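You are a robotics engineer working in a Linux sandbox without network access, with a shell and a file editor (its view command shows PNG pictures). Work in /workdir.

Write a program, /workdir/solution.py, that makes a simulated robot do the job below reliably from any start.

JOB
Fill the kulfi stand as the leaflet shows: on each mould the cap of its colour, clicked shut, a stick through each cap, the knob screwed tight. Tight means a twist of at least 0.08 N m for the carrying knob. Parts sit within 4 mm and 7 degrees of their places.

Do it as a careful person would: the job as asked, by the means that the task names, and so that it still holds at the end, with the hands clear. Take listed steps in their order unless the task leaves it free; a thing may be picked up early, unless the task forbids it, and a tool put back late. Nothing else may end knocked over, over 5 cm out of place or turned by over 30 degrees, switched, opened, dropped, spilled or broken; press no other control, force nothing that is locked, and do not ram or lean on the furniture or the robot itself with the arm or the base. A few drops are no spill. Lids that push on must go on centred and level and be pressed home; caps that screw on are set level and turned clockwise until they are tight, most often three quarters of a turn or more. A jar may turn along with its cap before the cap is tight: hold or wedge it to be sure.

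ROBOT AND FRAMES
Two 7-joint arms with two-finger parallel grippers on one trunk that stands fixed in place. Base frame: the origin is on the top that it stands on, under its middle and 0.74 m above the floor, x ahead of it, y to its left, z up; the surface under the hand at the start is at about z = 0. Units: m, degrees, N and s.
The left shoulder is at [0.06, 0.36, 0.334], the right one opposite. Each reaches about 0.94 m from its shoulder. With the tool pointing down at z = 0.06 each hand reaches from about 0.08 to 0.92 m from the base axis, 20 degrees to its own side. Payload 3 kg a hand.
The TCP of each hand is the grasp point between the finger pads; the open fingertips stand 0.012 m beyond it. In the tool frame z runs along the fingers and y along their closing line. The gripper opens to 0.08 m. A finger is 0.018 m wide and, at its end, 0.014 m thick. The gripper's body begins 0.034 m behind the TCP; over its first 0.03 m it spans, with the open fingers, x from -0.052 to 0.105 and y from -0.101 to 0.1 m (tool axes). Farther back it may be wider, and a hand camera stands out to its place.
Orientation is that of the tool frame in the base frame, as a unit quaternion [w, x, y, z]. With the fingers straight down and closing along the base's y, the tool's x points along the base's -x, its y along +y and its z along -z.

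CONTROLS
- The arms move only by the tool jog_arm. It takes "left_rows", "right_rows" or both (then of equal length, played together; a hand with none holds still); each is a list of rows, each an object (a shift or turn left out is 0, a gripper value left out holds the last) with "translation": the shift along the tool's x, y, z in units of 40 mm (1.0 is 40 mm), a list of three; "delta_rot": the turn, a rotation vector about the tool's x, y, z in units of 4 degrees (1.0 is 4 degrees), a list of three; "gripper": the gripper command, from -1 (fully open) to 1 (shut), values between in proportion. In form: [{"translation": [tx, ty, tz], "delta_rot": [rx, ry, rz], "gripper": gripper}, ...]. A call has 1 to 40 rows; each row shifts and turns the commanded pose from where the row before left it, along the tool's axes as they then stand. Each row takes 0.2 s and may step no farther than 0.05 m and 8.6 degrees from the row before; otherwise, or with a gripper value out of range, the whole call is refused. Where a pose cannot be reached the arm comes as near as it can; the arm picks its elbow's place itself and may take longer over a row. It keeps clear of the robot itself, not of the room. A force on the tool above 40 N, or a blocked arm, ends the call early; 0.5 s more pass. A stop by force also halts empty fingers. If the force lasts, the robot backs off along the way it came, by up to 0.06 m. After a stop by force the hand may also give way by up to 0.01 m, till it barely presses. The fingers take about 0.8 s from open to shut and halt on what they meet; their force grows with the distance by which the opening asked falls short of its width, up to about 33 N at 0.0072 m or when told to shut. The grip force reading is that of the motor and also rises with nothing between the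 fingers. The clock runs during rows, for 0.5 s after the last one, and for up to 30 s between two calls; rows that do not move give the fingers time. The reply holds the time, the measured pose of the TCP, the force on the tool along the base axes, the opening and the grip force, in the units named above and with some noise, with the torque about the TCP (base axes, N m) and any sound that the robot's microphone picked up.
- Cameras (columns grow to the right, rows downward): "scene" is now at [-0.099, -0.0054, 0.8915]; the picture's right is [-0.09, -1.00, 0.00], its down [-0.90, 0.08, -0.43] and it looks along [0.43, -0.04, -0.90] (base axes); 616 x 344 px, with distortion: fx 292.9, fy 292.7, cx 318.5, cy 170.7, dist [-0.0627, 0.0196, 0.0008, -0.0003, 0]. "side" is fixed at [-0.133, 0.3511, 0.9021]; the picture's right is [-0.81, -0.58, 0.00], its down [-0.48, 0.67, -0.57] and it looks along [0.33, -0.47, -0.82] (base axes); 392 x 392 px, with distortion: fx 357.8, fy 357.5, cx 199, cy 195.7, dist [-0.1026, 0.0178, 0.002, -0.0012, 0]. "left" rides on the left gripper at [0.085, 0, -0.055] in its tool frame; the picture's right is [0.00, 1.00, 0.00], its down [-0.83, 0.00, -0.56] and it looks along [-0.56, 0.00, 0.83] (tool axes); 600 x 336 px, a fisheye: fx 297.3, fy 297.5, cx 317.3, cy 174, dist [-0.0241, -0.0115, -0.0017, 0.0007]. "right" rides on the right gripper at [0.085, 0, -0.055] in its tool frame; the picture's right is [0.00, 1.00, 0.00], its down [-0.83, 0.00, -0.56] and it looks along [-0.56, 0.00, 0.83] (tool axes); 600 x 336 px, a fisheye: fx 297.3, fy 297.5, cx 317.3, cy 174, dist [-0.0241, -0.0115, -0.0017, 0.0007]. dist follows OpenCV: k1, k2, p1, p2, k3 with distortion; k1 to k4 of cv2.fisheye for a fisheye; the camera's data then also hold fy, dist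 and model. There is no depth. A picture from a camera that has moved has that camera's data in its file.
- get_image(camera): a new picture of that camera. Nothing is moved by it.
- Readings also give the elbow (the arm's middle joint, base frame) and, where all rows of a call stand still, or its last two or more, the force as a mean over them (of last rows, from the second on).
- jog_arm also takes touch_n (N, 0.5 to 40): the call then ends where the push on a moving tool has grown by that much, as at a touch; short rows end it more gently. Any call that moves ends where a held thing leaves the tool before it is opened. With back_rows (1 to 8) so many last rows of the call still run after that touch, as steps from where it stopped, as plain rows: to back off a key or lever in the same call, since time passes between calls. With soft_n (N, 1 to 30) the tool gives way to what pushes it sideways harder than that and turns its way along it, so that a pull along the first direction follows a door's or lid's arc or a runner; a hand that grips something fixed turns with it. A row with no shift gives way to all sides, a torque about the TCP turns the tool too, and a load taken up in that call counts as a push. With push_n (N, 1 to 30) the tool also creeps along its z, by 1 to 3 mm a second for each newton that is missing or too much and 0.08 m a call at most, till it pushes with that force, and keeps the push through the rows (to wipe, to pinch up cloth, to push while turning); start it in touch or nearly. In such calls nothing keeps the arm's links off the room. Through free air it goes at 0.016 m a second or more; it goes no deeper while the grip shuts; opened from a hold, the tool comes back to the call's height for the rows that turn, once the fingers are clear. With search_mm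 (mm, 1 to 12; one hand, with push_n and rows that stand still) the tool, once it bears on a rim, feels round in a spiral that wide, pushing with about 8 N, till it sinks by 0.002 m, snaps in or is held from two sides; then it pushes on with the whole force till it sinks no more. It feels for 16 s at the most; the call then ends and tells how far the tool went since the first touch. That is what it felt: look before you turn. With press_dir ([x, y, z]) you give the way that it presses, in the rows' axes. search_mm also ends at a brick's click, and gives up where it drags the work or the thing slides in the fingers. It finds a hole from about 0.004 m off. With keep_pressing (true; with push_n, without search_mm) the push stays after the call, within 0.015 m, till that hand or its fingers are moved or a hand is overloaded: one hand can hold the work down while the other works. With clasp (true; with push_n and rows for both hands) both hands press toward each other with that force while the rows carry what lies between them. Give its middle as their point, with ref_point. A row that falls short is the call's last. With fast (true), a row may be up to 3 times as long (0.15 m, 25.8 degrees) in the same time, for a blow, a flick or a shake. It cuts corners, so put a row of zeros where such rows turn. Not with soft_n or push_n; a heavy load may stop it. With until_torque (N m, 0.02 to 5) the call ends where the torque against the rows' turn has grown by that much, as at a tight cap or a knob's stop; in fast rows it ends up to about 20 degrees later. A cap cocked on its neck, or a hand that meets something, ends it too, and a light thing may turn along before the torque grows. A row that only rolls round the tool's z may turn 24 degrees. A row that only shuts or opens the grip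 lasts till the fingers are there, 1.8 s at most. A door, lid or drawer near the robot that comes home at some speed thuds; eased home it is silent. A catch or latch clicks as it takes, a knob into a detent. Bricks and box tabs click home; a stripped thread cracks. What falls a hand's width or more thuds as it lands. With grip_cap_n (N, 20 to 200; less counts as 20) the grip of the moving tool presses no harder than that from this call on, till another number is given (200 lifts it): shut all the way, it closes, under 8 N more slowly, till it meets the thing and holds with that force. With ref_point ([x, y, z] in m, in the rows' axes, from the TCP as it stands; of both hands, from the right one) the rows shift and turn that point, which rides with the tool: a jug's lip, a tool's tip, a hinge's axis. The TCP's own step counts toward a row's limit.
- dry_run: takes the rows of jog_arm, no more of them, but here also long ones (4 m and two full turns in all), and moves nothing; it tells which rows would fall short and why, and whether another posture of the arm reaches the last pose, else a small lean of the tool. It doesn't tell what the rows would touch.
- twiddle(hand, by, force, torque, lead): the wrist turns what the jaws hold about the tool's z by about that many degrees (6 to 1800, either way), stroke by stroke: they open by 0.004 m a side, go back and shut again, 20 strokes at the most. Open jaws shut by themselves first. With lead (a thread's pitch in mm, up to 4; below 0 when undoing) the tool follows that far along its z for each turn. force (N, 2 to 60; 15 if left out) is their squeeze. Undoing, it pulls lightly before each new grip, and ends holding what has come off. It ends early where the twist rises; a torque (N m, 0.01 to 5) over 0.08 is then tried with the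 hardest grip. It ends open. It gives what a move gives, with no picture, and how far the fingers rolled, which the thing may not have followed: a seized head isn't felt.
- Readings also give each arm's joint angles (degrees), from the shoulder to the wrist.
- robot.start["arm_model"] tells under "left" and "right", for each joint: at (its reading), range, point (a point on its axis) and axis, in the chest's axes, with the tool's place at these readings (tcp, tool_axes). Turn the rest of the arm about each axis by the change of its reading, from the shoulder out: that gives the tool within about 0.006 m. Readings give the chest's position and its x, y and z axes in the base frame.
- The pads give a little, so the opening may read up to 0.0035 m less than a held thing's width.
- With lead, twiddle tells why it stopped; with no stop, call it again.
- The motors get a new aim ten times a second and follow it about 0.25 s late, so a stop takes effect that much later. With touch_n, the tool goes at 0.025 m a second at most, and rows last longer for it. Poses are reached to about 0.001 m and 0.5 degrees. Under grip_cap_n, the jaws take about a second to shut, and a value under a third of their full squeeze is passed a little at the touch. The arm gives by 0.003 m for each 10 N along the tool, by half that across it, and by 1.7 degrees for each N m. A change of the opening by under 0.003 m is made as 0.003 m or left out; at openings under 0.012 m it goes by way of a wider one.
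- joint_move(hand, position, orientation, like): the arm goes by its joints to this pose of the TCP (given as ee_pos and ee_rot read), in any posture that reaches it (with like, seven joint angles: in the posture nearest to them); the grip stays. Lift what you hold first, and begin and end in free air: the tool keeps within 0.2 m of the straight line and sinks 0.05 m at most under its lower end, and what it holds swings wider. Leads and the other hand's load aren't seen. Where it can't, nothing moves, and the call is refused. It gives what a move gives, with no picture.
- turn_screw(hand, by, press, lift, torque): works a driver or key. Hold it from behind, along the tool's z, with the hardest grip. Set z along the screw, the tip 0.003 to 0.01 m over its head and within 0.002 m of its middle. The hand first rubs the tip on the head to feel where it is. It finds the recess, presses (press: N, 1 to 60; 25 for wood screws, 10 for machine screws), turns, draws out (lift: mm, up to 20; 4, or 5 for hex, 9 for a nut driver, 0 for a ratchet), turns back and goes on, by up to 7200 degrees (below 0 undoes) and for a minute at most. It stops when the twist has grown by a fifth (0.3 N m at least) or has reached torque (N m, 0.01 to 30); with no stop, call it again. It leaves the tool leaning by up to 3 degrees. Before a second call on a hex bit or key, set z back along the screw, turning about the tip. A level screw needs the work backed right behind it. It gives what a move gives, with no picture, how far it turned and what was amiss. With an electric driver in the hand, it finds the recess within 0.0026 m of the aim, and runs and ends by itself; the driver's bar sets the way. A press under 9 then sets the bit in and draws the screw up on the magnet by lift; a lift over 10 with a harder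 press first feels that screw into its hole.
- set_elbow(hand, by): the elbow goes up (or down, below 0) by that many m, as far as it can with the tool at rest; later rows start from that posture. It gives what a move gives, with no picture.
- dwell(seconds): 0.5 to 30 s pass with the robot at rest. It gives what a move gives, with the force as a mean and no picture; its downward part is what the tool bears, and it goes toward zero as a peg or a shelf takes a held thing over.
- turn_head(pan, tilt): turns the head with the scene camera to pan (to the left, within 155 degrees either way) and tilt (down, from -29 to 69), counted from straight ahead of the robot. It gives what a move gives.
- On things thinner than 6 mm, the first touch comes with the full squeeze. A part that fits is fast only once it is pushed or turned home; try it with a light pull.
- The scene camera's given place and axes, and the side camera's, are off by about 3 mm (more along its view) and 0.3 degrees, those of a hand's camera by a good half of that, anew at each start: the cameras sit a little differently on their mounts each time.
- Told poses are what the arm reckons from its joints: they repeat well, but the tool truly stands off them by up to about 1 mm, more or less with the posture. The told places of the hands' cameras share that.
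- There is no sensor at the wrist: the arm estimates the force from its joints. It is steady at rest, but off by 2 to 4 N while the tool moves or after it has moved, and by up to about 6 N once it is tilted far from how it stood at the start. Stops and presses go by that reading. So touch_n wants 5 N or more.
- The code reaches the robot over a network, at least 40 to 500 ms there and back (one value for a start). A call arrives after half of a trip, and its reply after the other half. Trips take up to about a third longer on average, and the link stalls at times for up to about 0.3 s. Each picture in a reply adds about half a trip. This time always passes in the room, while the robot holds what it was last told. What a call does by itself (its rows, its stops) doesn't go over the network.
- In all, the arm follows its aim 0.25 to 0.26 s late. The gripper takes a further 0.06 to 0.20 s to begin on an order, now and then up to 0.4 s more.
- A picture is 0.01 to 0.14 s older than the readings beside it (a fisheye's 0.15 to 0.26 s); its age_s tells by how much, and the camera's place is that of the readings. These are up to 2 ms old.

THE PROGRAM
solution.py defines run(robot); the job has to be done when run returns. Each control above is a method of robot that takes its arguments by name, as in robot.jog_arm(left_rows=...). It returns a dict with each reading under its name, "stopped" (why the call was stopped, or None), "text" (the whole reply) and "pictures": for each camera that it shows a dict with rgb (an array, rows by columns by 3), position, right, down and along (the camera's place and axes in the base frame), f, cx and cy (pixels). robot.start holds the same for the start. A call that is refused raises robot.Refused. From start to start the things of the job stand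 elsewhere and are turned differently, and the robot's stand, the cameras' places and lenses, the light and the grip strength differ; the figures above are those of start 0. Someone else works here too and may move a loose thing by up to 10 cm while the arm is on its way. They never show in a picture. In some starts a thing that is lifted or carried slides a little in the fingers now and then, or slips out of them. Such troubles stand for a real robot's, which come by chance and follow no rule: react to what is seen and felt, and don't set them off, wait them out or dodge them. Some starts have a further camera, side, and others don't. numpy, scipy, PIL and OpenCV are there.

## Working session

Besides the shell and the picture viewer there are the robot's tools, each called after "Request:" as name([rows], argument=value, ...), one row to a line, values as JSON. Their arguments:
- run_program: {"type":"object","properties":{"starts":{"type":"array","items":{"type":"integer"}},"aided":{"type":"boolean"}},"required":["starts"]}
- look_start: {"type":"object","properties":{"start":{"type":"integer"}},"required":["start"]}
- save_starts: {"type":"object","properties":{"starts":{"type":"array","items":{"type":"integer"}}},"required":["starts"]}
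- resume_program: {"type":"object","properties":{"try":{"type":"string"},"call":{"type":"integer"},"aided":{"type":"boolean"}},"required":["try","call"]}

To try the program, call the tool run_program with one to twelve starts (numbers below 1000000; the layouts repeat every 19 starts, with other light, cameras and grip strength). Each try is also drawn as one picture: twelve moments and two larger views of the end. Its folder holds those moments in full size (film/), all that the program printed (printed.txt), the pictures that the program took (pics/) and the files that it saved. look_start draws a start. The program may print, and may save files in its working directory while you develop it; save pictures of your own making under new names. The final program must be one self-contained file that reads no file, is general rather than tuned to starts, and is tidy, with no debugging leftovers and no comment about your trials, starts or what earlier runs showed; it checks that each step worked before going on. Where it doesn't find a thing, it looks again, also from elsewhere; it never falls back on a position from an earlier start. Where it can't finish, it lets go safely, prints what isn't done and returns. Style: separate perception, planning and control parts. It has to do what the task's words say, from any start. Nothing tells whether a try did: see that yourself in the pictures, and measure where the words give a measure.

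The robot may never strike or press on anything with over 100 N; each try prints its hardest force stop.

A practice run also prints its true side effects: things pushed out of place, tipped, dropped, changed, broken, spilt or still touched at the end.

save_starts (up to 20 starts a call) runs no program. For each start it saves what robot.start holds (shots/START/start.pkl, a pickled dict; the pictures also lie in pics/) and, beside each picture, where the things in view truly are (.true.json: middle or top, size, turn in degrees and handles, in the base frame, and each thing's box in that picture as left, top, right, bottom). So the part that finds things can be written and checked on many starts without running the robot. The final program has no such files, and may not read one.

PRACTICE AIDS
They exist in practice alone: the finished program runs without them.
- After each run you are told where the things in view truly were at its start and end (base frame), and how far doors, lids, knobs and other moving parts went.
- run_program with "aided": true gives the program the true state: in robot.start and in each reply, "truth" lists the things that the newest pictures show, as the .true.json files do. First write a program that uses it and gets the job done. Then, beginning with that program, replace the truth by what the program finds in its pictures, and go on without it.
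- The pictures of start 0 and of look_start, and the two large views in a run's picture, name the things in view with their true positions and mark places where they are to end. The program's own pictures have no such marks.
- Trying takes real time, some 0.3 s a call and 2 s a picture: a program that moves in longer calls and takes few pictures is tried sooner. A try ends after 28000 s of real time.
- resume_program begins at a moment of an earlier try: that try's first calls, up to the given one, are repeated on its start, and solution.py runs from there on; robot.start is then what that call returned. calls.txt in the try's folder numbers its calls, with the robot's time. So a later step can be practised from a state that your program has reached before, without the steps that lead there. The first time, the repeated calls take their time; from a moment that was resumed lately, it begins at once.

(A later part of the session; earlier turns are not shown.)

```bash
cd /workdir; cat src/d_planning.py
```

```text
# ======================================================================================
# Planning: tool poses, the arms' kinematics, clearances, and the choice of a way
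# ======================================================================================
# A pose is [x, y, z, yaw, pitch]: at yaw 0 and pitch 0 the fingers point down and the hand's camera is on
# the robot's side; pitch tips the fingers towards the camera's side.

TRAVEL_HEIGHT = 0.31  # of the TCP, where a hand begins and ends a move by the joints
HOVER_HEIGHT = 0.22   # of the TCP, where an empty hand is clear of all things
CARRY_HEIGHT = 0.185  # of a carried part's foot
CLOSE_OVER = 0.04     # how far over its grasp a hand halts for a close look
LIMIT_MARGIN = 4.0
STRETCHED_ELBOW = 33.0
WIDEST_SWING = 120.0
BERTH = 0.018
PARKED = np.array([0.0, -25.0, -70.0, 118.0, 0.0, 85.0, -45.0])
HEAD_POLE = (np.array([0.04, 0.0, 0.0]), np.array([-0.1, 0.0, 0.9]), 0.07)


def turns_about(axis, angles):
    cross = np.cross(np.eye(3), axis)
    angles = np.radians(angles)[..., None, None]
    return np.eye(3) + np.sin(angles) * cross + (1 - np.cos(angles)) * (cross @ cross)


def tool_axes(poses):
    return turns_about(UP, poses[..., 3]) @ np.diag([-1.0, 1.0, -1.0]) @ turns_about([0, 1.0, 0], poses[..., 4])


def pose_of(position, axes):
    return np.r_[position, np.degrees([np.arctan2(-axes[0, 1], axes[1, 1]), np.arctan2(axes[2, 0], -axes[2, 2])])]


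def wrap(angle):
    return (angle + 180.0) % 360.0 - 180.0


def at_height(poses, height):
    raised = np.array(poses, float)
    raised[..., 2] = height
    return raised


def lifted(poses, by):
    return at_height(poses, np.asarray(poses)[..., 2] + by)


def way_up(poses, sidestep, height):
    """The corners of the way from a grasp up to the height: straight, or with a step aside close over the grasp."""
    if not sidestep.any():
        return [at_height(poses, height)]
    aside = lifted(poses, CLOSE_OVER) + np.r_[sidestep, 0, 0, 0]
    return [lifted(poses, CLOSE_OVER), aside, at_height(aside, height)]


def distance_to_segment(points, start, end):
    span = end - start
    share = np.clip(((points - start) * span).sum(-1) / (span ** 2).sum(-1), 0, 1)
    return np.linalg.norm(points - start - share[..., None] * span, axis=-1)


def hand_underside(opening):
    """Points on the lower faces of fingers, gripper body and camera, in the tool's axes."""
    def patch(x0, x1, y0, y1, z0, z1):
        x, y = np.meshgrid(np.linspace(x0, x1, 2 + int((x1 - x0) / 0.009)),
                           np.linspace(y0, y1, 2 + int((y1 - y0) / 0.009)))
        return np.stack([x, y, z0 + (z1 - z0) * (y - y0) / (y1 - y0)], -1).reshape(-1, 3)

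    pad = opening / 2
    finger = np.vstack([patch(-0.009, 0.009, pad, pad + 0.014, 0.012, 0.012),
                        patch(-0.01, 0.01, pad + 0.014, pad + 0.034, -0.002, -0.022)])
    return np.vstack([finger, finger * [1, -1, 1], patch(-0.031, 0.031, -0.101, 0.101, -0.034, -0.034),
                      patch(-0.052, -0.036, -0.03, 0.03, -0.034, -0.034),
                      patch(0.04, 0.105, -0.035, 0.035, -0.034, -0.034)])


class Space:
    """What stands in the arms' way: the room, and the things of the job as upright columns (x, y, radius, top)."""

    def __init__(self, bodies=(), stand=None, trays=()):
        self.trays = trays
        self.columns = [(*body.at(body.shape.height / 2)[:2],
                         body.shape.radius + body.shape.height / 2 * np.hypot(*body.axis[:2]),
                         max(body.foot[2], body.at(body.shape.height)[2]) + body.shape.radius * np.hypot(*body.axis[:2]))
                        for body in bodies]
        self.rack_edge = 0.48 if stand is None else max(0.48, stand.centre[1] + 0.55)

    def room_gap(self, points):
        """How far points are from the table, the leaning leaflet, the wall, and the rack on the wall to the left."""
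        x, y, z = np.moveaxis(points, -1, 0)
        leaflet = np.maximum((0.55 + 0.55 * z - x) * 0.87, z - 0.27)
        rack = np.maximum.reduce([0.41 - x, self.rack_edge - y, 0.28 - z])
        return np.minimum.reduce([z, leaflet, 0.76 - x, rack])

    def column_gap(self, points):
        gap = np.full(points.shape[:-1], 1.0)
        lowest = points[..., 2].min(initial=1.0)
        for x, y, radius, top in self.columns:
            if top > lowest - 0.12:
                beside = np.hypot(points[..., 0] - x, points[..., 1] - y) - radius
                gap = np.minimum(gap, np.maximum(beside, points[..., 2] - top))
        return gap

    def hand_gap(self, poses, opening):
        """How much room the hand has at each pose, and on its way straight down to it."""
        points = poses[:, None, :3] + hand_underside(opening) @ tool_axes(poses).transpose(0, 2, 1)
        rims = [np.maximum(np.abs(tray.beyond_rim(points)) - 0.004, points[..., 2] - TRAY_RIM) for tray in self.trays]
        return np.minimum.reduce([self.column_gap(points), self.room_gap(points + 0.01 * UP), *rims]).min(1)


class Arm:
    """One arm's kinematics, for many postures (joint angles) at once."""

    HAND_CORNERS = np.array([[x, y, z] for z in (-0.04, -0.09) for x, y in
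                             ((0.0, -0.085), (0.0, 0.085), (-0.035, 0.0), (0.088, 0.0))] + [[0.0, 0.0, 0.0]])
    NATURAL = np.array([[-100, 100], [-45, 50], [-100, 100], [70, 165], [-150, 150], [-10, 110], [-45, -45]])

    def __init__(self, model, chest):
        self.reference = np.array(model["at"], float)
        self.limits = np.array(model["range"], float)
        self.limits[[0, 2]] = self.limits[[0, 2]].clip(-WIDEST_SWING, WIDEST_SWING)
        self.limits[3, 0] = STRETCHED_ELBOW
        self.pivots = np.array(model["point"]) + chest
        self.axes = unit(np.array(model["axis"], float))
        self.tcp = np.array(model["tcp"]) + chest
        self.tool = np.array(model["tool_axes"], float).T
        self.base = self.pivots[0]
        self.neighbours = [HEAD_POLE]

    def frames(self, postures):
        """The joints' pivots and axes, the TCP and the tool's axes."""
        rot, shift = np.tile(np.eye(3), (len(postures), 1, 1)), np.zeros((len(postures), 3))
        pivots, axes = [], []
        for pivot, axis, angle in zip(self.pivots, self.axes, (postures - self.reference).T):
            pivots.append(rot @ pivot + shift)
            axes.append(rot @ axis)
            rot = rot @ turns_about(axis, angle)
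            shift = pivots[-1] - rot @ pivot
        return np.stack(pivots, 1), np.stack(axes, 1), rot @ self.tcp + shift, rot @ self.tool

    def reach(self, postures, poses, steps, any_yaw=False):
        """Moves to the poses by least joint motion, as the robot does; gives the postures and what they miss by."""
        wanted = tool_axes(poses)
        for step in range(steps + 1):
            pivots, axes, tcp, tool = self.frames(postures)
            turn = np.cross(tool, wanted, axis=1)
            error = np.hstack([poses[:, :3] - tcp, turn[..., 2] if any_yaw else turn.sum(2) / 2])
            if step == steps:
                upside_down = (tool[..., 2] * wanted[..., 2]).sum(1) < 0
                return postures, np.abs(error).max(1) + upside_down
            jacobian = np.concatenate([np.cross(axes, tcp[:, None] - pivots), axes], 2)
            gram = jacobian.transpose(0, 2, 1) @ jacobian + 2e-5 * np.eye(6)
            change = np.degrees(jacobian @ np.linalg.solve(gram, error[..., None]))[..., 0]
            postures = postures + change / np.maximum(np.abs(change).max(1, keepdims=True) / 20, 1)

    def way(self, start, end, count):
        """Poses from start to end (left out: the start), bent round the arm's base."""
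        def polar(poses):
            flat = poses[..., :2] - self.base[:2]
            return np.concatenate([np.linalg.norm(flat, axis=-1)[..., None],
                                   np.arctan2(flat[..., 1:], flat[..., :1]), poses[..., 2:]], -1)

        share = np.linspace(0, 1, count + 1)[1:].reshape(-1, *[1] * np.ndim(start))
        way = polar(start) + share * (polar(end) - polar(start))
        way[..., :2] = self.base[:2] + way[..., :1] * np.stack([np.cos(way[..., 1]), np.sin(way[..., 1])], -1)
        return way

    def at_ease(self, poses):
        """The poses, pushed a little away from either arm's base where near it, and drawn in where far out."""
        eased = np.array(poses, float)
        for base, far in ((self.base[:2], 0.66), (self.base[:2] * [1, -1], np.inf)):
            radius = np.linalg.norm(poses[..., :2] - base, axis=-1, keepdims=True)
            eased[..., :2] += unit(poses[..., :2] - base) * np.clip(np.clip(radius, 0.34, far) - radius, -0.1, 0.07)
        return eased

    def spheres(self, postures):
        """Spheres that fill the hand, and those that fill the forearm; and the upper arm's capsules."""
        pivots, axes, tcp, tool = self.frames(postures)
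        shoulder, elbow, wrist = (pivots[:, [i]] for i in (0, 3, 5))
        hand = tcp[:, None] + self.HAND_CORNERS @ tool.transpose(0, 2, 1)
        links = np.concatenate([elbow, (elbow + wrist) / 2, (elbow + 3 * wrist) / 4, wrist, wrist + 0.06 * axes[:, [5]],
                                wrist - 0.06 * axes[:, [5]], (tcp - 0.18 * tool[..., 2])[:, None]], 1)
        across = 0.065 * axes[:, [1]]
        capsules = [(shoulder * [1, 1, 0], shoulder, 0.075), (shoulder - across, shoulder + across, 0.065),
                    (shoulder, elbow, 0.07)]
        return hand, links, capsules

    def capsules(self, posture):
        """The whole arm in one posture as capsules (start, end, radius), with the berth that the other arm gives it."""
        hand, links, capsules = self.spheres(posture[None])
        capsules += [(links[0, 0], links[0, 3], 0.08), (links[0, 3], hand[0, -1], 0.11)]
        return [(start, end, radius + BERTH) for start, end, radius in capsules]

    def clearance(self, postures, space):
        """How far hand and forearm stay from the rest of the robot and the room, and the forearm from the things."""
        hand, links, own = self.spheres(postures)
        gaps = [np.minimum(space.room_gap(links), space.column_gap(links)) - 0.062, space.room_gap(hand[:, 4:8]) - 0.02]
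        for start, end, radius in own + self.neighbours:
            gaps.append(distance_to_segment(hand, start, end) - radius - 0.022)
        for start, end, radius in own[:2] + self.neighbours:
            gaps.append(distance_to_segment(links, start, end) - radius - 0.058)
        return np.concatenate(gaps, 1).min(1)

    def strain(self, postures, space):
        """A cost that grows near the joints' limits and where clearance is short; infinite beyond."""
        gap = self.clearance(postures, space)
        slack = np.minimum(postures - self.limits[:, 0], self.limits[:, 1] - postures).min(1) - LIMIT_MARGIN
        return np.where((gap > 0) & (slack > 0), np.exp(-gap.clip(0) / 0.015) + np.exp(-slack.clip(0) / 5), np.inf)

    def follow(self, postures, corners, space):
        """Plays ways from corner to corner (each an array of poses); gives the last postures and the worst strains."""
        postures, worst = postures.copy(), np.zeros(len(postures))
        for start, end in zip(corners, corners[1:]):
            span = np.abs(end - start).max(0, initial=0) / [0.04, 0.04, 0.04, 15.0, 15.0]
            for poses in self.way(start, end, int(span.max()) + 2):
                live = np.isfinite(worst)
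                postures[live], miss = self.reach(postures[live], poses[live], 3)
                strain = np.maximum(worst[live], self.strain(postures[live], space))
                worst[live] = np.where(miss < 0.002, strain, np.inf)
        return postures, worst

    def postures_at(self, poses):
        """A spread of postures for each of the poses, which share their position; and which pose each is for."""
        seeds = np.random.default_rng(1).uniform(*self.NATURAL.T, (240, 7))
        seeds[:120, [2, 4]] *= 0.3
        tipped = np.repeat(poses[:1], len(seeds), 0)
        tipped[:, 3:] = poses[np.arange(len(seeds)) % len(poses), 3:]
        seeds, miss = self.reach(seeds, tipped, 25, any_yaw=True)
        seeds = seeds[(miss < 0.05) & (seeds[:, 3] > 25)]
        seeds = seeds[np.argsort(np.abs(seeds[:, [2, 4]]).sum(1))]
        seeds = seeds[np.sort(np.unique(np.round(seeds[:, [0, 2, 4]] / 22), axis=0, return_index=True)[1])][:60]
        index = np.tile(np.arange(len(poses)), len(seeds))
        postures = np.repeat(seeds, len(poses), 0)
        _, axes, _, tool = self.frames(postures)
        wanted = tool_axes(poses[index])[..., 1]
        roll = np.arctan2((np.cross(tool[..., 1], wanted) * axes[:, 6]).sum(1), (tool[..., 1] * wanted).sum(1))
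        middle = self.limits[6].mean()
        postures[:, 6] = middle + wrap(postures[:, 6] + np.degrees(roll) - middle)
        postures, miss = self.reach(postures, poses[index], 8)
        return postures[miss < 0.001], index[miss < 0.001]


def awkwardness(postures):
    """A small cost for an elbow or a wrist that is swung aside."""
    return (postures[:, 2] / 100) ** 2 + (postures[:, 4] / 200) ** 2


@dataclass
class Plan:
    """How one hand gets to a pose: the posture to travel to, and what that and all that follows costs."""
    hand: str
    pose: np.ndarray
    sidestep: np.ndarray
    posture: np.ndarray
    cost: float


def plan_carries(arm, postures, starts, ends, costs, space):
    """For each start, the best of the end poses (each kept at the start's pitch) to go over to and sink to.

    Gives those poses, with the yaw unwrapped the way the hand is to turn, and the ways' costs.
    """
    each = 2 * len(ends)
    postures, starts = np.repeat(postures, each, 0), np.repeat(starts, each, 0)
    goals = np.tile(np.repeat(ends, 2, 0), (len(starts) // each, 1))
    turn = wrap(goals[:, 3] - starts[:, 3])
    turn[1::2] -= 360 * np.sign(turn[1::2] + 1e-9)
    goals[:, 3] = starts[:, 3] + turn
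    over = at_height(goals, starts[:, 2])
    total = np.tile(np.repeat(costs, 2), len(starts) // each) + np.abs(turn) / 500
    live = np.abs(turn) < 290
    total[~live] = np.inf
    postures, across = arm.follow(postures[live], [starts[live], over[live]], space)
    postures, down = arm.follow(postures, [over[live], goals[live]], space)
    total[live] += across + down + awkwardness(postures)
    best = total.reshape(-1, each).argmin(1) + np.arange(0, len(total), each)
    return goals[best], total[best]


def plan_approach(hand, arm, poses, costs, sidestep, space, onward):
    """The best plan for coming down to one of the poses; None if there is none.

    onward(postures, poses) gives the cost of what is to follow from there.
    """
    postures, index = arm.postures_at(poses)
    cost = costs[index] + awkwardness(postures) + arm.strain(postures, space)
    keep = np.argsort(cost)[:min(700, np.isfinite(cost).sum())]
    postures, poses, cost = postures[keep], poses[index[keep]], cost[keep]
    corners = [poses, *way_up(poses, sidestep, HOVER_HEIGHT)]
    entries, strain = arm.follow(postures, corners + [arm.at_ease(at_height(corners[-1], TRAVEL_HEIGHT))], space)
    cost = cost + strain
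    keep = np.argsort(cost)[:min(300, np.isfinite(cost).sum())]
    if len(keep):
        cost[keep] += onward(postures[keep], poses[keep])
    for i in sorted(keep, key=cost.__getitem__)[:5]:
        if cost[i] < np.inf and plan_travel(arm, PARKED, entries[i], space):
            return Plan(hand, poses[i], sidestep, entries[i], cost[i])
    return None


def plan_travel(arm, start, goal, space):
    """Postures, a short hop apart, that take an arm from start to goal high above the work; None if there are none."""
    def drawn_in(posture):
        swing = np.clip(posture[0] + 0.8 * posture[2], -80, 60)
        return np.r_[max(swing, 0), -58, min(swing, 0), 146, 0, 88, posture[6]]

    def room(postures):
        hand = arm.spheres(postures)[0]
        return np.minimum.reduce([hand[..., 2].min(1) - 0.215, space.room_gap(hand).min(1) - 0.03,
                                  arm.clearance(postures, space)])

    least, random = min(0.0, room(np.array([start, goal])).min() - 0.002), np.random.default_rng(2)
    anchors = np.array([start, goal, drawn_in(start), drawn_in(goal)])
    for stops, count in ((0, 1), (1, 300), (2, 1500)):
        between = random.dirichlet([0.4] * 4, (count, stops)) @ anchors + random.normal(0, 8, (count, stops, 7))
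        between = np.clip(between, arm.limits[:, 0] + 8, arm.limits[:, 1] - 8)
        routes = np.concatenate([np.tile(start, (count, 1, 1)), between, np.tile(goal, (count, 1, 1))], 1)
        for leg in range(stops + 1):
            way = np.linspace(routes[:, leg], routes[:, leg + 1], 25)
            routes = routes[room(way.reshape(-1, 7)).reshape(way.shape[:2]).min(0) > least]
        if len(routes):
            lengths = np.linalg.norm(np.diff(routes, axis=1) * [1, 1, 1, 1, 0.5, 0.5, 0.2], axis=2).sum(1)
            return short_hops(arm, routes[lengths.argmin()])
    return None


def short_hops(arm, route):
    """Divides a route of postures so that on each hop the tool keeps near a straight line."""
    hops = []
    for first, last in zip(route, route[1:]):
        tcp = arm.frames(np.linspace(first, last, 25))[2]
        bow = distance_to_segment(tcp, tcp[0], tcp[-1] + 1e-6).max()
        sag = min(tcp[0, 2], tcp[-1, 2]) - tcp[:, 2].min()
        hops += list(np.linspace(first, last, int(np.sqrt(max(bow / 0.12, sag / 0.03))) + 2)[1:])
    return hops


def pose_for(grip, foot, yaw):
    """The pose at which a part (grip: where it is in the tool's axes) stands upright with its foot at that point."""
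    pose = np.array([0.0, 0.0, 0.0, yaw, np.degrees(np.arctan2(grip.axis[0], -grip.axis[2]))])
    pose[:3] = foot - tool_axes(pose) @ grip.foot
    return pose


def grasp_poses(kind, body, yaws, pitch):
    """Poses that take an upright part; a tipped hand holds it higher, for its fingers' corners to clear the floor."""
    point = body.at(kind.grasp + 0.009 * abs(np.sin(np.radians(pitch))))
    return np.array([[*point, yaw, pitch] for yaw in yaws])


@dataclass
class Aim:
    """Where a part's foot is to go, the hand's yaws that may put it there, and a cost for each."""
    foot: np.ndarray
    yaws: np.ndarray
    costs: np.ndarray

    def poses(self, kind, grip, space):
        """The poses that have the held part there with room for the hand to let go, and their costs."""
        poses = np.array([pose_for(grip, self.foot, wrap(yaw)) for yaw in self.yaws])
        roomy = space.hand_gap(poses, kind.opening) > 0.002
        return poses[roomy], self.costs[roomy]


def aim_at_rest(foot):
    return Aim(foot, np.arange(0.0, 360.0, 36.0), np.zeros(10))


def aim_at_home(kind, colour, scene):
    """At a ring the hand keeps its camera outside, where the post is not in its way."""
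    foot = scene.home(kind, colour).foot
    if kind is KNOBS:
        return aim_at_rest(foot)
    aside = np.array([0.0, -12.0, 12.0] + [-45.0, 45.0] * (kind is STICKS))
    return Aim(foot, scene.stand.bearing(colour) + 180 + aside, np.sqrt(np.abs(aside) / 130))


def carry_height(kind):
    """Where the TCP is when a held part clears all that stands on the table."""
    return CARRY_HEIGHT + kind.grasp


def waiting_height(kind):
    """Where a held part's foot waits over its place; a stick's end waits where it shows against the plain cap."""
    return kind.ledges[0] + (0.028 if kind is STICKS else 0.014)


def sidesteps_for(arm, body, space):
    """No step aside; and for a part near an arm's base, where it is cramped, also a step away from that."""
    base = min(arm.base[:2], arm.base[:2] * [1, -1], key=lambda base: np.linalg.norm(body.foot[:2] - base))
    step = 0.07 * unit(body.foot[:2] - base)
    swept = np.vstack([circle(body.foot + np.r_[share * step, CLOSE_OVER], body.shape.radius) for share in (0.5, 1)])
    if np.linalg.norm(body.foot[:2] - base) < 0.32 and space.column_gap(swept).min() > 0.005:
        return [np.zeros(2), step]
    return [np.zeros(2)]


def plan_pick(arms, space, kind, body, aim, bias):
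    """The best plan for taking a part so that it can be brought to the aim; None if there is none.

    bias(hand, pitch) gives a cost to begin with.
    """
    options = [(bias(hand, pitch) + abs(pitch) / 10 + 0.7 * sidestep.any(), hand, pitch, sidestep)
               for hand in arms for pitch in (0.0, -14.0, 14.0, -26.0, 26.0, -38.0, 38.0)
               for sidestep in sidesteps_for(arms[hand], body, space)]
    best = None
    for extra, hand, pitch, sidestep in sorted(options, key=lambda option: option[0]):
        if best and best.cost < extra + 1.2:
            break
        arm, poses = arms[hand], grasp_poses(kind, body, np.arange(-180.0, 180.0, 15.0), pitch)
        passed = [poses] + [lifted(poses, CLOSE_OVER) + np.r_[share * sidestep, 0, 0, 0] for share in (0.3, 0.6, 1)]
        gaps, axes = np.min([space.hand_gap(each, kind.opening) for each in passed], 0), tool_axes(poses[0])
        ends, costs = aim.poses(kind, body.moved((axes.T, -axes.T @ poses[0, :3])), space)
        if not len(ends) or gaps.max() < 0.004:
            continue

        def onward(postures, starts):
            corners = [starts, *way_up(starts, sidestep, carry_height(kind))]
            postures, lift = arm.follow(postures, corners, space)
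            return lift + plan_carries(arm, postures, corners[-1], ends, costs, space)[1]

        roomy = gaps >= 0.004
        plan = plan_approach(hand, arm, poses[roomy], extra + 2 * np.exp(-gaps[roomy] / 0.008), sidestep, space, onward)
        if plan and (best is None or plan.cost < best.cost):
            best = plan
    return best


def plan_view(arm, place, space):
    """A posture with the hand at the place and its camera looking about straight down; None if there is none."""
    poses = np.array([[*place, yaw, 29.0] for yaw in (0.0, -20.0, 20.0)])
    postures, index = arm.postures_at(poses)
    cost = arm.strain(postures, space) + awkwardness(postures) + (index > 0) if len(index) else [np.inf]
    return postures[np.argmin(cost)] if np.isfinite(cost).any() else None
```

```bash
cd /workdir; cat src/e_control.py
```

```text
# ======================================================================================
# Control: one hand's moves, grip and pictures
# ======================================================================================

FULL_OPENING = 0.08
GUARD = 7.0  # N: the push at which a careful move ends


class Trouble(Exception):
    """A step did not work out."""


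class Hand:
    """Drives one arm and keeps its latest readings."""

    def __init__(self, robot, side, readings):
        self.robot, self.side, self.readings = robot, side, readings
        self.arm = Arm(robot.start["arm_model"][side], np.array(robot.start["chest position"]))
        self.mount = CAMERA_MOUNT
        self.commanded = None  # the TCP and axes that the arm was last told, where they are known
        self.sounds = []

    def call(self, control, **arguments):
        try:
            reply = getattr(self.robot, control)(**arguments)
        except self.robot.Refused as refusal:
            raise Trouble(f"{control} was refused: {refusal}") from refusal
        self.readings.update(reply)
        if reply.get("heard"):
            self.sounds.append(str(reply["heard"]))
        return reply

    def reading(self, name):
        return np.array(self.readings[f"{self.side}_{name}"], float)

    @property
    def axes(self):
        return Rotation.from_quat(np.roll(self.reading("ee_rot"), -1)).as_matrix()

    @property
    def pose(self):
        return pose_of(self.reading("ee_pos"), self.axes)

    @property
    def posture(self):
        return self.reading("joint angles")

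    @property
    def opening(self):
        return float(self.reading("gripper_width"))

    def jog(self, rows, **options):
        return self.call("jog_arm", **{f"{self.side}_rows": rows}, **options)

    def play(self, poses, **options):
        """Jogs through the poses; tells whether something stopped it."""
        position, axes = self.commanded or (self.pose[:3], self.axes)
        rows = []
        for pose, next_axes in zip(poses, tool_axes(poses)):
            turn = Rotation.from_matrix(axes.T @ next_axes).as_rotvec(degrees=True)
            rows.append({"translation": ((pose[:3] - position) @ axes / 0.04).tolist(),
                         "delta_rot": (turn / 4).tolist()})
            position, axes = pose[:3], next_axes
        reply = self.jog(rows, **options)
        self.commanded = None if reply["stopped"] or "out of reach" in reply["text"] else (position, axes)
        return bool(reply["stopped"])

    def move(self, goal, step=0.035, turn=0.0, **options):
        """Moves to the pose, turning the way that is nearest to turn; tells whether something stopped it."""
        for _ in range(2):
            start, goal = self.pose, np.array(goal, float)
            goal[3] = start[3] + turn + wrap(goal[3] - start[3] - turn)
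            span = goal - start
            count = int(max(1.15 * np.linalg.norm(span[:3]) / step, np.linalg.norm(span[3:]) / 7.0)) + 1
            for poses in np.array_split(self.arm.way(start, goal, count), count // 41 + 1):
                if self.play(poses, **options):
                    return True
            miss = np.linalg.norm(self.pose[:3] - goal[:3])
            if miss < 0.002 and abs(wrap(self.pose[3] - goal[3])) < 1.5:
                return False
            self.commanded, turn = None, 0.0
        if miss > 0.004 or abs(wrap(self.pose[3] - goal[3])) > 3:
            raise Trouble(f"the {self.side} hand fell short of its aim")
        return False

    def go(self, goal, **options):
        """A move through free air."""
        if self.move(goal, **options):
            raise Trouble(f"the {self.side} hand was stopped: {self.readings['stopped']}")

    def rise(self, height):
        if self.pose[2] < height - 0.002:
            self.go(at_height(self.pose, height))

    def feel_down(self, pose, slowly_from=0.008):
        """Sinks to a little below the pose, ending at a touch; tells whether there was one."""
        if self.pose[2] > pose[2] + slowly_from + 0.002 and self.move(lifted(pose, slowly_from), touch_n=GUARD):
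            return True
        return self.move(lifted(pose, -0.004), step=0.002, touch_n=GUARD)

    def travel(self, posture, space):
        """Takes the posture, by the joints and high above the work."""
        if np.abs(self.posture - posture).max() < 3:
            return
        if self.pose[2] < TRAVEL_HEIGHT - 0.02:
            self.rise(HOVER_HEIGHT)
            self.go(self.arm.at_ease(at_height(self.pose, TRAVEL_HEIGHT)))
        hops = plan_travel(self.arm, self.posture, posture, space)
        if hops is None:
            raise Trouble(f"no free way for the {self.side} arm")
        _, _, positions, axes = self.arm.frames(np.array(hops))
        self.commanded = None
        for like, position, quaternion in zip(hops, positions, Rotation.from_matrix(axes).as_quat()):
            if self.call("joint_move", hand=self.side, position=position.tolist(),
                         orientation=np.roll(quaternion, 1).tolist(), like=like.tolist())["stopped"]:
                raise Trouble(f"the {self.side} arm was stopped on its way")
        self.commanded = positions[-1], axes[-1]

    def press(self, force, seconds, **options):
        """Presses straight down with that force."""
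        self.jog([{}] * round(seconds / 0.2), push_n=force, press_dir=(-UP @ self.axes).tolist(), **options)
        self.commanded = None

    def screw(self, angle, torque):
        """Turns what lies between the jaws down a fine thread; tells whether it has come tight."""
        reply = self.call("twiddle", hand=self.side, by=angle, force=20, torque=torque, lead=1.0)
        self.commanded = None
        return "torque asked" in (reply["stopped"] or "")

    def grip(self, opening):
        self.jog([{"gripper": float(np.clip(1 - 2 * opening / FULL_OPENING, -1, 1))}])

    def look(self):
        """A picture of the hand's camera, taken at rest."""
        self.call("dwell", seconds=0.5)
        picture = self.call("get_image", camera=self.side)["pictures"][self.side]
        return View(picture, self.reading("ee_pos"), self.opening, self.mount)
```

```bash
cd /workdir; cat src/f_job.py
```

```text
# ======================================================================================
# The job
# ======================================================================================

SURVEY_PLACES = np.array([[0.39, 0.07, 0.35], [0.29, 0.21, 0.35], [0.39, 0.33, 0.35]])  # of the left hand
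SURVEY_SHIFTS = np.array([[0.0, 0.0, 0.0], [-0.04, 0.05, -0.03], [0.03, -0.04, 0.03]])
FINGERTIP = 0.012  # how far the fingers reach beyond the TCP
TIGHT = 0.15       # N m
ATTEMPTS = 6


class Job:
    """Takes the parts to the stand one by one, with one hand at a time."""

    def __init__(self, robot):
        readings = dict(robot.start)
        self.hands = {side: Hand(robot, side, readings) for side in HANDS}
        self.arms = {side: hand.arm for side, hand in self.hands.items()}
        for side, other in (HANDS, HANDS[::-1]):
            self.arms[side].neighbours += self.arms[other].capsules(PARKED)
        self.hand = self.hands["right"]
        self.scene = Scene()
        self.surveys = 0
        self.held = None   # the part in the hand, with its body in the tool's axes
        self.way_out = []  # the corners of the way up from a grasp, while the hand is on it
        self.tried = []    # the hands and pitches that the present step was tried with
        self.faults = dict.fromkeys(STEPS, "not reached")  # the steps that are not done, and why

    def space(self, without=None):
        return Space(self.scene.assembly() + self.scene.loose_bodies(without), self.scene.stand, self.scene.trays)

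    # ---- looking about

    def get_ready(self):
        for hand in self.hands.values():
            hand.rise(0.34)
            mount, support = find_mount(hand.look())
            if support > 0.4:
                hand.mount = mount
        self.use("left")

    def use(self, side):
        """Parks the other arm."""
        self.hands[HANDS[1 - HANDS.index(side)]].travel(PARKED, self.space())
        self.hand = self.hands[side]

    def survey(self):
        """Looks over the whole table with both hands, each time from other places."""
        places, views = SURVEY_PLACES + SURVEY_SHIFTS[self.surveys % len(SURVEY_SHIFTS)], []
        self.surveys += 1
        for side in sorted(HANDS, key=lambda side: side != self.hand.side):
            self.use(side)
            for place in places[::-1] if views else places:
                posture = plan_view(self.hand.arm, place * [1, 1 if side == "left" else -1, 1], self.space())
                if posture is not None:
                    self.hand.travel(posture, self.space())
                    views.append(self.hand.look())
        self.scene.take_survey(views)

    # ---- taking, carrying and setting down

    def held_body(self):
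        return self.held.body.moved((self.hand.axes, self.hand.pose[:3]))

    def hold(self, part, body, axes, tcp):
        self.held = replace(part, body=body.moved((axes.T, -axes.T @ tcp)))

    def is_gripping(self):
        return self.held is not None and abs(self.hand.opening - self.held.kind.width) < 0.003

    def check_grip(self):
        if not self.is_gripping():
            raise Trouble(f"the {self.held.kind.name} is not between the fingers")

    def plan_for(self, part, aim, body=None):
        def bias(hand, pitch):
            return 0.8 * (hand != self.hand.side) + 0.7 * self.tried.count((hand, pitch))

        return plan_pick(self.arms, self.space(part), part.kind, body or part.body, aim, bias)

    def sight(self, part, pose):
        """Looks at a loose part; gives the grasp pose for where it is now."""
        if not self.scene.track_part(self.hand.look(), part):
            raise Trouble(f"the {part.colour} {part.kind.name} is not where it was")
        return grasp_poses(part.kind, part.body, [pose[3]], pose[4])[0]

    def approach(self, plan, opening):
        """Brings the plan's hand high over the plan's pose."""
        self.tried.append((plan.hand, plan.pose[4]))
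        self.use(plan.hand)
        self.hand.travel(plan.posture, self.space())
        self.hand.grip(opening)
        self.way_out = way_up(plan.pose, plan.sidestep, HOVER_HEIGHT)
        self.hand.go(self.way_out[-1])

    def pick(self, part, plan):
        """Takes a loose part and lifts it clear of all else."""
        self.approach(plan, part.kind.opening)
        hand, kind = self.hand, part.kind
        pose = self.sight(part, plan.pose)
        for corner in way_up(pose, plan.sidestep, HOVER_HEIGHT)[-2:0:-1] + [lifted(pose, CLOSE_OVER)]:
            hand.go(corner)
        hand.go(self.sight(part, pose), touch_n=GUARD)
        self.scene.loose.remove(part)
        self.scene.vacated.append(part)
        hand.grip(0.0)
        self.hold(part, part.body, hand.axes, hand.pose[:3])
        self.held.body.foot[1] = 0.0
        self.check_grip()
        self.leave(carry_height(kind))
        self.check_grip()

    def leave(self, height=HOVER_HEIGHT):
        """Takes the hand up to the height, the way that it came."""
        for corner in self.way_out[:-1]:
            if corner[2] > self.hand.pose[2] - 0.01:
                self.hand.go(corner)
        self.way_out = []
        self.hand.rise(height)

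    def carry(self, aims):
        """Takes the lifted part over the aim that is best to reach; gives that aim."""
        hand, kind, space, options = self.hand, self.held.kind, self.space(), []
        for aim in aims:
            ends, costs = aim.poses(kind, self.held.body, space)
            if len(ends):
                goals, costs = plan_carries(hand.arm, hand.posture[None], hand.pose[None], ends, costs, space)
                options.append((costs[0], goals[0], aim))
        cost, goal, aim = min(options, key=lambda option: option[0], default=(np.inf, None, None))
        if not np.isfinite(cost):
            raise Trouble(f"there is no way to carry the {kind.name}")
        hand.go(at_height(goal, hand.pose[2]), turn=goal[3] - hand.pose[3])
        self.check_grip()
        return aim

    def look_at_held(self):
        """Sees how the part sits between the fingers."""
        view = self.hand.look()
        self.check_grip()
        body = track_held(view, self.held.body.moved((view.tool, view.tcp)))
        if body is None:
            raise Trouble(f"the held {self.held.kind.name} can't be made out")
        self.hold(self.held, body, view.tool, view.tcp)
        return view, body

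    def release(self):
        self.hand.grip(self.held.kind.opening)
        self.held = None

    def set_down(self, places):
        """Stands the lifted part at one of the places."""
        foot = self.carry([aim_at_rest(place) for place in places]).foot
        with suppress(Trouble):
            self.look_at_held()
        self.check_grip()
        rest = pose_for(self.held.body, foot, self.hand.pose[3])
        self.hand.go(lifted(rest, CLOSE_OVER + 0.01))
        self.hand.feel_down(rest)
        self.scene.loose.append(replace(self.held, body=upright(self.held.kind.shape, foot, foot[2])))
        self.release()
        self.leave()

    def shift(self, part, aim):
        """Moves a part that can't go to its aim in one grasp to a place from which it can."""
        for place in sorted(self.scene.free_places(part.kind), key=lambda place: np.linalg.norm(place - aim.foot)):
            plan = self.plan_for(part, aim_at_rest(place))
            if plan and self.plan_for(part, aim, upright(part.kind.shape, place, place[2])):
                self.pick(part, plan)
                self.set_down([place])
                return self.scene.loose[-1]
        raise Trouble(f"there is no way to take the {part.colour} {part.kind.name}")

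    def fetch(self, kind, colour):
        """Brings a part over its home on the stand."""
        parts = self.scene.candidates(kind, colour)
        if self.scene.stand is None or not parts:
            raise Trouble(f"the {kind.name if self.scene.stand else 'stand'} is not to be seen")
        aim = aim_at_home(kind, colour, self.scene)
        for part in parts:
            plan = self.plan_for(part, aim)
            if plan:
                break
        else:
            part = self.shift(part, aim)
            plan = self.plan_for(part, aim)
        if plan is None:
            raise Trouble(f"there is no way to take the {part.colour} {kind.name}")
        self.pick(part, plan)
        self.carry([aim])

    # ---- fitting

    def line_up(self, colour):
        """Brings the held part's foot close over its place on the stand; gives the pose that has it home."""
        kind = self.held.kind
        for attempt in range(5):
            view, body = self.look_at_held()
            if not self.scene.track_stand(view, [body]):
                raise Trouble("the stand is not where it was")
            foot, receiver = self.scene.home(kind, colour).foot, self.scene.receiver(kind, colour)
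            if receiver and attempt:
                found, support = self.scene.locate(view, receiver, [body])
                if support >= LEAST_SUPPORT:
                    foot[:2] = found.foot[:2]
            home = pose_for(self.held.body, foot, self.hand.pose[3])
            if self.space().hand_gap(home[None], kind.opening)[0] < 0.0:
                raise Trouble(f"the {kind.name} has slid so far that the hand has no room at the stand")
            self.hand.go(lifted(home, waiting_height(kind) - kind.seat))
            if attempt and np.linalg.norm((foot - body.foot)[:2]) < 0.0015:
                break
        return home

    def lower(self, home):
        """Lowers the held part to its home, feeling round where it catches on a rim; tells whether it got there."""
        hand, kind = self.hand, self.held.kind
        for level in (*kind.ledges, kind.seat):
            if self.held_body().foot[2] < level - 0.003 or not hand.feel_down(lifted(home, level - kind.seat)):
                continue
            self.check_grip()
            foot = self.held_body().foot
            if foot[2] > kind.seat + kind.short and abs(foot[2] - level) < 0.004:
                hand.press(8, 2, search_mm=3)
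                self.check_grip()
                foot = self.held_body().foot
                home = np.r_[hand.pose[:2], home[2:]]
            if foot[2] <= kind.seat + kind.short or foot[2] > level - 0.003:
                return foot[2] <= kind.seat + kind.short
        return False

    def put_on(self, kind, colour):
        """Brings a part to the stand and lets go of it in its place."""
        self.fetch(kind, colour)
        for _ in range(3):
            home = self.line_up(colour)
            if self.lower(home):
                foot = self.held_body().foot
                self.release()
                self.scene.fitted.append((kind, colour))
                return foot
            self.hand.rise(home[2] + waiting_height(kind) - kind.seat)
        raise Trouble(f"the {kind.name} did not go into its place")

    def return_to(self, kind, colour):
        """Brings an empty hand over a part on the stand; gives that part's foot."""
        plan = self.plan_for(Part(kind, colour, self.scene.home(kind, colour)), aim_at_home(kind, colour, self.scene))
        if plan is None:
            raise Trouble(f"there is no way to the {kind.name}")
        self.approach(plan, kind.opening)
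        self.confirm(kind, colour)
        return self.scene.home(kind, colour).foot

    def fingertips_onto(self, point, opening):
        """Sets the fingertips on a level top at the point; gives how much higher than that they meet it."""
        top = np.r_[point + FINGERTIP * UP, self.hand.pose[3], 0.0]
        self.hand.go(lifted(top, 0.01))
        self.hand.grip(opening)
        if not self.hand.feel_down(top):
            raise Trouble("the fingertips met nothing")
        return self.hand.pose[2] - top[2]

    def click_shut(self, foot):
        for _ in range(2):
            self.fingertips_onto(np.r_[foot[:2], CAPS.seat + CAPS.rim[0]], 0.023)
            self.hand.press(30, 2.4)
            if any("snap" in sound for sound in self.hand.sounds):
                return
        raise Trouble("the cap did not click")

    def screw_tight(self, foot):
        self.hand.go([*foot + KNOBS.grasp * UP, self.hand.pose[3], 0.0])
        if not any(self.hand.screw(900, TIGHT) for _ in range(5)):
            raise Trouble("the knob did not come tight")
        if self.fingertips_onto(np.r_[self.hand.pose[:2], KNOBS.seat + KNOB.height], 0.012) > 0.005:
            raise Trouble("the knob has jammed before it was down")

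    def confirm(self, kind, colour):
        if not self.scene.shows_home(self.hand.look(), kind, colour):
            self.scene.fitted.remove((kind, colour))
            raise Trouble(f"the {kind.name} is not to be seen on the stand")

    def take_step(self, kind, colour):
        if (kind, colour) in self.scene.fitted:
            foot = self.return_to(kind, colour)
        else:
            self.hands["left"].sounds.clear()
            self.hands["right"].sounds.clear()
            foot = self.put_on(kind, colour)
        if kind is CAPS:
            self.click_shut(foot)
        if kind is KNOBS:
            self.screw_tight(foot)
        self.leave()
        self.confirm(kind, colour)

    # ---- the whole

    def let_go(self):
        """Ends with the hand empty and clear of the work; what it still holds is stood at a free place."""
        if self.is_gripping():
            with suppress(Trouble):
                self.leave(carry_height(self.held.kind))
                self.set_down(self.scene.free_places(self.held.kind))
        if self.held:
            self.release()
        self.leave()

    def see_through(self, kind, colour):
        """Takes a step; after a trouble it looks about anew and tries again."""
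        self.tried = []
        for _ in range(ATTEMPTS):
            try:
                self.take_step(kind, colour)
                self.faults.pop((kind, colour))
                return
            except Trouble as trouble:
                print(f"{colour} {kind.name}: {trouble}; looking again")
                self.faults[kind, colour] = str(trouble)
            self.let_go()
            self.survey()

    def do(self):
        self.get_ready()
        self.survey()
        for kind, colour in STEPS:
            if (BELOW.get(kind), colour) in self.faults:
                self.faults[kind, colour] = f"its {BELOW[kind].name} is not done"
            else:
                self.see_through(kind, colour)
        self.hand.travel(PARKED, self.space())


def run(robot):
    job = Job(robot)
    try:
        job.do()
    except Trouble as trouble:
        print(f"Stopped: {trouble}")
    for (kind, colour), fault in job.faults.items():
        print(f"Not done: {colour} {kind.name} ({fault})")
```

```bash
cd /workdir; ls dev; cat dev/t3.py; cat dev/harness.py; cat dev/vt.py; cat dev/ed.py; cat dev/sum.py
```

```text
a.png
b.png
build.sh
c1.py
c2.py
cam.py
col.pkl
dims.py
dims2.py
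dims3.py
e1.py
e2.py
e3.py
e4.py
e5.py
e6.py
e7.py
e8.py
e9.py
ed.py
fing.py
fing2.py
harness.py
kin.py
logsheet.py
mont.py
mont0.png
mont12.png
mont18.png
mont2.py
mont6.png
mont_left0.png
mont_left12.png
mont_right0.png
mont_right12.png
par0.pkl
pic.py
seg.sh
sheet.py
sol.py
sum.py
t1.py
t10.py
t11.py
t12.py
t13.py
t14.py
t15.py
t16.py
t17.py
t18.py
t19.py
t2.py
t20.py
t21.py
t22.py
t23.py
t24.py
t25.py
t26.py
t27.py
t28.py
t29.py
t3.py
t30.py
t4.py
t5.py
t6.py
t7.py
t8.py
t9.py
tab.py
tab2.py
tr.sh
vt.py
xlib.py
from vt import *
from tab2 import things
names=dict(mango=0,pista=1,rose=2,malai=3,jamun=4)
def truth_scene(s):
    T,st=things(s); sc=Scene(); sc.stand=Stand(np.array(T['kulfi']['centre'][:2]),(T['kulfi']['yaw']-90-144)%72+144.)
    for n,k in names.items(): sc.loose.append(Part(MOULDS,COLOURS[k],upright(MOULD,T[n]['centre'],T[n]['foot_top_z'][0])))
    for n in COLOURS: sc.loose.append(Part(CAPS,n,upright(CAP,T[n]['centre'],0.004)))
    y,p=np.array(T['yellow']['centre']),np.array(T['pink']['centre']); sc.loose.append(Part(KNOBS,'black',upright(KNOB,y+0.1035*unit(y-p),0.004)))
    for x in st: sc.loose.append(Part(STICKS,'bamboo',upright(STICK,x,0.004)))
    return sc
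def arms_of(s):
    S=pickle.load(open(f'shots/{s}/start.pkl','rb'))
    arms={h:Arm(S['arm_model'][h],np.array(S['chest position'])) for h in HANDS}
    for h,o in(('left','right'),('right','left')): arms[h].neighbours+=arms[o].capsules(PARKED)
    return arms
if __name__=='__main__':
  for s in map(int,sys.argv[1:]):
    sc=truth_scene(s); arms=arms_of(s)
    use='right'; out=[]; t=time.time()
    for kind,c in STEPS:
        part=sc.candidates(kind,c)[0]; sp=Space(sc.assembly()+sc.loose_bodies(part),sc.stand)
        pl=plan_pick(arms,sp,kind,part.body,aim_at_home(kind,c,sc),lambda h,p:0.8*(h!=use))
        if pl is None: out.append('NONE')
        else:
            use=pl.hand; ok=plan_travel(arms[use],PARKED,pl.posture,sp) is not None
            out.append('%s%s:%.1f%s'%(use[0],'%+d'%pl.pose[4] if pl.pose[4] else '',pl.cost,'s'*int(pl.sidestep.any())+('' if ok else '!T')))
        sc.loose.remove(part); sc.fitted.append((kind,c))
    print(s,' '.join(out[:5]),'|',' '.join(out[5:10]),'|',out[10],'|',' '.join(out[11:]),'%.0fs'%(time.time()-t),flush=True)


# ---- development harness ----
import pickle, sys, traceback
np.set_printoptions(precision=4, suppress=True, linewidth=220)
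LOG=[]; TAG=['']; TRACE=open('trace.txt','w',buffering=1); NCALL=[0]; TRUTH={}; JOB=[None]
def T_(s): TRACE.write(s+'\n')
_look=Hand.look; _call=Hand.call
def look(self):
    v=_look(self); p=dict(self.readings['pictures'][self.side]); p['cam']=self.side; p['mount']=self.mount
    f=sys._getframe(1); p['tag']=TAG[0]+' '+f.f_code.co_name+'<'+f.f_back.f_code.co_name
    p['read']={k:x for k,x in self.readings.items() if k not in('pictures','arm_model','text')}; LOG.append(p); v.index=len(LOG)-1
    j=JOB[0]
    if j: 
        import copy
        sc=j.scene; B=lambda b:(b.foot.copy(),b.axis.copy())
        p['scene']=dict(stand=None if sc.stand is None else (sc.stand.centre.copy(),sc.stand.angle),loose=[(q.kind.name,q.colour,*B(q.body)) for q in sc.loose],fitted=[(k.name,c) for k,c in sc.fitted],held=None if not j.held else (j.held.kind.name,j.held.colour,*B(j.held.body)))
    T_(f'   picture {len(LOG)-1} {p["tag"]}')
    for t in self.readings.get('truth',[]):
        if 'stick' in t['name']:
            if t['tilt']>4: T_(f"      truth: stick {t['centre']} tilt {t['tilt']}")
            continue
        o=TRUTH.get(t['name']); TRUTH[t['name']]=t
        if o and (np.abs(np.array(o['centre'])-t['centre']).max()>0.0015 or abs(o['tilt']-t['tilt'])>1): T_(f"      truth: {t['name']} {o['centre']} -> {t['centre']} tilt {t['tilt']} yaw {t['yaw']}")
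    return v
def call(self,control,**a):
    try: r=_call(self,control,**a)
    except Trouble as t:
        T_(f'REFUSED {control} {t}'); raise
    NCALL[0]+=1
    if control not in('dwell','get_image') or r.get('heard'):
        extra=[l[:230] for l in r['text'].split('\n') if not l.startswith(('left_','right_','time_s','chest','head','left joints','right joints'))]
        opt={k:(len(x) if k.endswith('rows') else x) for k,x in a.items() if k not in('hand','position','orientation','like','press_dir')}
        dq=np.abs(self.posture-a['like']).max().round(1) if 'like' in a else ''
        T_(f"{NCALL[0]} t{r.get('time_s')} {self.side[0]} {control[:3]} {' '.join(f'{k[-6:]}={x}' for k,x in opt.items())} {self.pose[:3].round(4)} {self.pose[3:].round(1)} F{self.reading('ft_force')} w{self.opening} q{self.posture.round().astype(int).tolist()} {dq} {extra or ''}".replace(', ',','))
    return r
Hand.look=look; Hand.call=call
_fit=fit_bodies
def fit_bodies(view,bodies,spread,reach,others=(),pivot=None,frame=np.eye(3)):
    m,s=_fit(view,bodies,spread,reach,others,pivot,frame); b=bodies[0].moved(m); f=sys._getframe(1)
    T_(f"      fit {f.f_code.co_name} n{len(bodies)} r{reach} support {s:.2f} foot {b.foot.round(4)} moved {((b.foot-bodies[0].foot)@frame*1000).round(1)} turn {(Rotation.from_matrix(m[0]).as_rotvec(degrees=True)@frame).round(1)}")
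    return m,s
_step=Job.take_step
def take_step(self,kind,colour):
    TAG[0]=colour+'-'+kind.name; T_('== '+TAG[0]); return _step(self,kind,colour)
Job.take_step=take_step
_init=Job.__init__
def init(self,robot): _init(self,robot); JOB[0]=self
Job.__init__=init
_ts=Scene.take_survey
def ts(self,views):
    _ts(self,views); T_(f'   survey: {self.stand} '+' '.join(f'{p.colour}-{p.kind.name}{p.body.foot[:2].round(3)}' for p in self.loose))
Scene.take_survey=ts
_ti=Trouble.__init__
def ti(self,*a): T_('!! '+str(a[0])); Exception.__init__(self,*a)
Trouble.__init__=ti
_play=Hand.play
def play(self,poses,**o):
    known=self.commanded is not None; st=_play(self,poses,**o)
    if not st: ERR.append((known,*(self.pose-poses[-1])))
    return st
ERR=[]; Hand.play=play
import time as _t; T0=_t.time()
def savelog(): pickle.dump(LOG,open('log.pkl','wb')); np.save('err.npy',np.array(ERR)); T_(f'real {_t.time()-T0:.0f} cpu {_t.process_time():.0f}')
_run=run
def run(robot):
    try:
        _run(robot)
        tr=robot.get_image(camera='scene').get('truth')
        if tr: pickle.dump(tr,open('end_truth.pkl','wb'))
    finally: savelog()

_lah=Job.look_at_held
def look_at_held(self):
    old=self.held.body; r=_lah(self); new=self.held.body; k=self.held.kind
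    d=(new.at(k.grasp)-old.at(k.grasp))*1000; a=np.degrees(np.arccos(min(1,new.axis@old.axis)))
    T_(f"      held {'SLID ' if np.linalg.norm(d)>2.8 or a>3 else ''}{k.name} by {d.round(1)} turn {a:.1f} foot in tool {(new.foot*1000).round(1)}")
    return r
Job.look_at_held=look_at_held
import sys,pickle,glob,json,time
import numpy as np
np.set_printoptions(precision=4,suppress=True,linewidth=200)
src=''.join(open(f).read() for f in sorted(glob.glob('/workdir/src/[a-z]_*.py')))
open('/workdir/dev/sol.py','w').write(src)
sys.path.insert(0,'/workdir/dev')
from sol import *
import sol
def tile(ims,out='/workdir/dev/a.png',cols=4):
    H=max(i.shape[0] for i in ims); W=max(i.shape[1] for i in ims)
    ims=[np.pad(i,((0,H-i.shape[0]),(0,W-i.shape[1]),(0,0))) for i in ims]
    while len(ims)%cols: ims.append(ims[0]*0)
    cv2.imwrite(out,np.vstack([np.hstack(ims[j:j+cols]) for j in range(0,len(ims),cols)])[...,::-1])
def draw(v,pts,size=450,label='',full=False,pad=8,gamma=0.75):
    if not isinstance(pts,list): pts=[pts]
    uv=[v.project(p) for p in pts if len(p)]; H,W=v.rgb.shape[:2]
    if full or not uv: lo,hi=np.array([0,0]),np.array([W,H])
    else:
        a=np.vstack(uv); lo=np.clip(a.min(0)-pad,0,[W-8,H-8]).astype(int); hi=np.clip(a.max(0)+pad,lo+8,[W,H]).astype(int)
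    z=size/max(hi-lo); im=(255*(v.rgb[lo[1]:hi[1],lo[0]:hi[0]]/255)**gamma).astype(np.uint8); im=cv2.resize(im,None,fx=z,fy=z,interpolation=cv2.INTER_CUBIC)
    for u,c in zip(uv,[(255,0,0),(0,255,255),(255,0,255),(0,255,0),(255,128,0)]*20):
        for q in (u-lo+0.5)*z-0.5: cv2.circle(im,(int(round(q[0])),int(round(q[1]))),1,c,-1)
    im=np.ascontiguousarray(im[::-1,::-1]); cv2.putText(im,label,(3,14),0,0.45,(255,255,0),1); return im
def logview(p,mount=CAMERA_MOUNT):
    h=p['cam']; return View(p,p['read'][h+'_ee_pos'],p['read'][h+'_gripper_width'],mount)
def startview(S,h,mount=CAMERA_MOUNT): return View(S['pictures'][h],S[h+'_ee_pos'],0.08,mount)
KINDS={k.name:k for k in (MOULDS,CAPS,KNOBS,STICKS)}
def logscene(p):
    s=p['scene']; sc=Scene(); sc.stand=Stand(*s['stand']) if s['stand'] else None
    sc.loose=[Part(KINDS[k],c,Body(KINDS[k].shape,f,a)) for k,c,f,a in s['loose']]; sc.fitted=[(KINDS[k],c) for k,c in s['fitted']]
    return sc
def logheld(p,v):
    h=p['scene']['held']
    return [] if not h else [Body(KINDS[h[0]].shape,h[2],h[3]).moved((v.tool,v.tcp))]
def edit(p,*pairs):
    s=open(p).read()
    for a,b in pairs:
        assert s.count(a)==1,(p,s.count(a),a[:70])
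        s=s.replace(a,b)
    open(p,'w').write(s)
def between(p,a,b,new):
    s=open(p).read(); i=s.index(a); j=s.index(b,i) if b else len(s)
    open(p,'w').write(s[:i]+new+s[j:])
import sys,glob,re,os,pickle,numpy as np
for d in sorted([d for a in sys.argv[1:] for d in glob.glob(f'/workdir/runs/{a}*')],key=lambda d:(d.split('/')[-1][:3],int(d.split('start')[-1]))):
    if not os.path.exists(d+'/trace.txt'): continue
    tag='';ev=[];t=0;conf={};srch=[];L=open(d+'/trace.txt').read().split('\n')
    for i,l in enumerate(L):
        m=re.match(r'(\d+) t([\d.]+)',l)
        if m: t=float(m[2]); n=m[1]
        if l.startswith('== '): tag=l[3:]
        if l.startswith('!! '): ev.append(f'{tag}@{n}: '+l[3:90])
        if 'SLID' in l: ev.append(f'{tag}@{n}: '+re.sub(' +',' ',l.strip()[5:].split('foot')[0]))
        if 'thud' in l: ev.append(f'{tag}@{n}: thud')
        if 'rch_mm' in l: srch.append(tag)
        if 'fit locate' in l and any('confirm<' in x for x in L[i-8:i] if 'picture' in x) and not any('line_up' in x for x in L[i-5:i]): conf.setdefault(tag.split('-')[1],[]).append(float(l.split('support ')[1][:4]))
    print(d.split('/')[-1],f't{t:.0f}',L[-2][:30] if L[-2].startswith('real') else 'RUNNING '+tag,'conf',{k:min(v) for k,v in conf.items()},'search',' '.join(x[0:2]+'-'+x.split('-')[1] for x in srch))
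    for e in ev: print('     ',e)
    if os.path.exists(d+'/printed.txt'):
        for l in open(d+'/printed.txt'):
            if l.startswith(('Not done','Stopped','Trace')) or 'Error' in l: print('   >>',l.strip()[:150])
```

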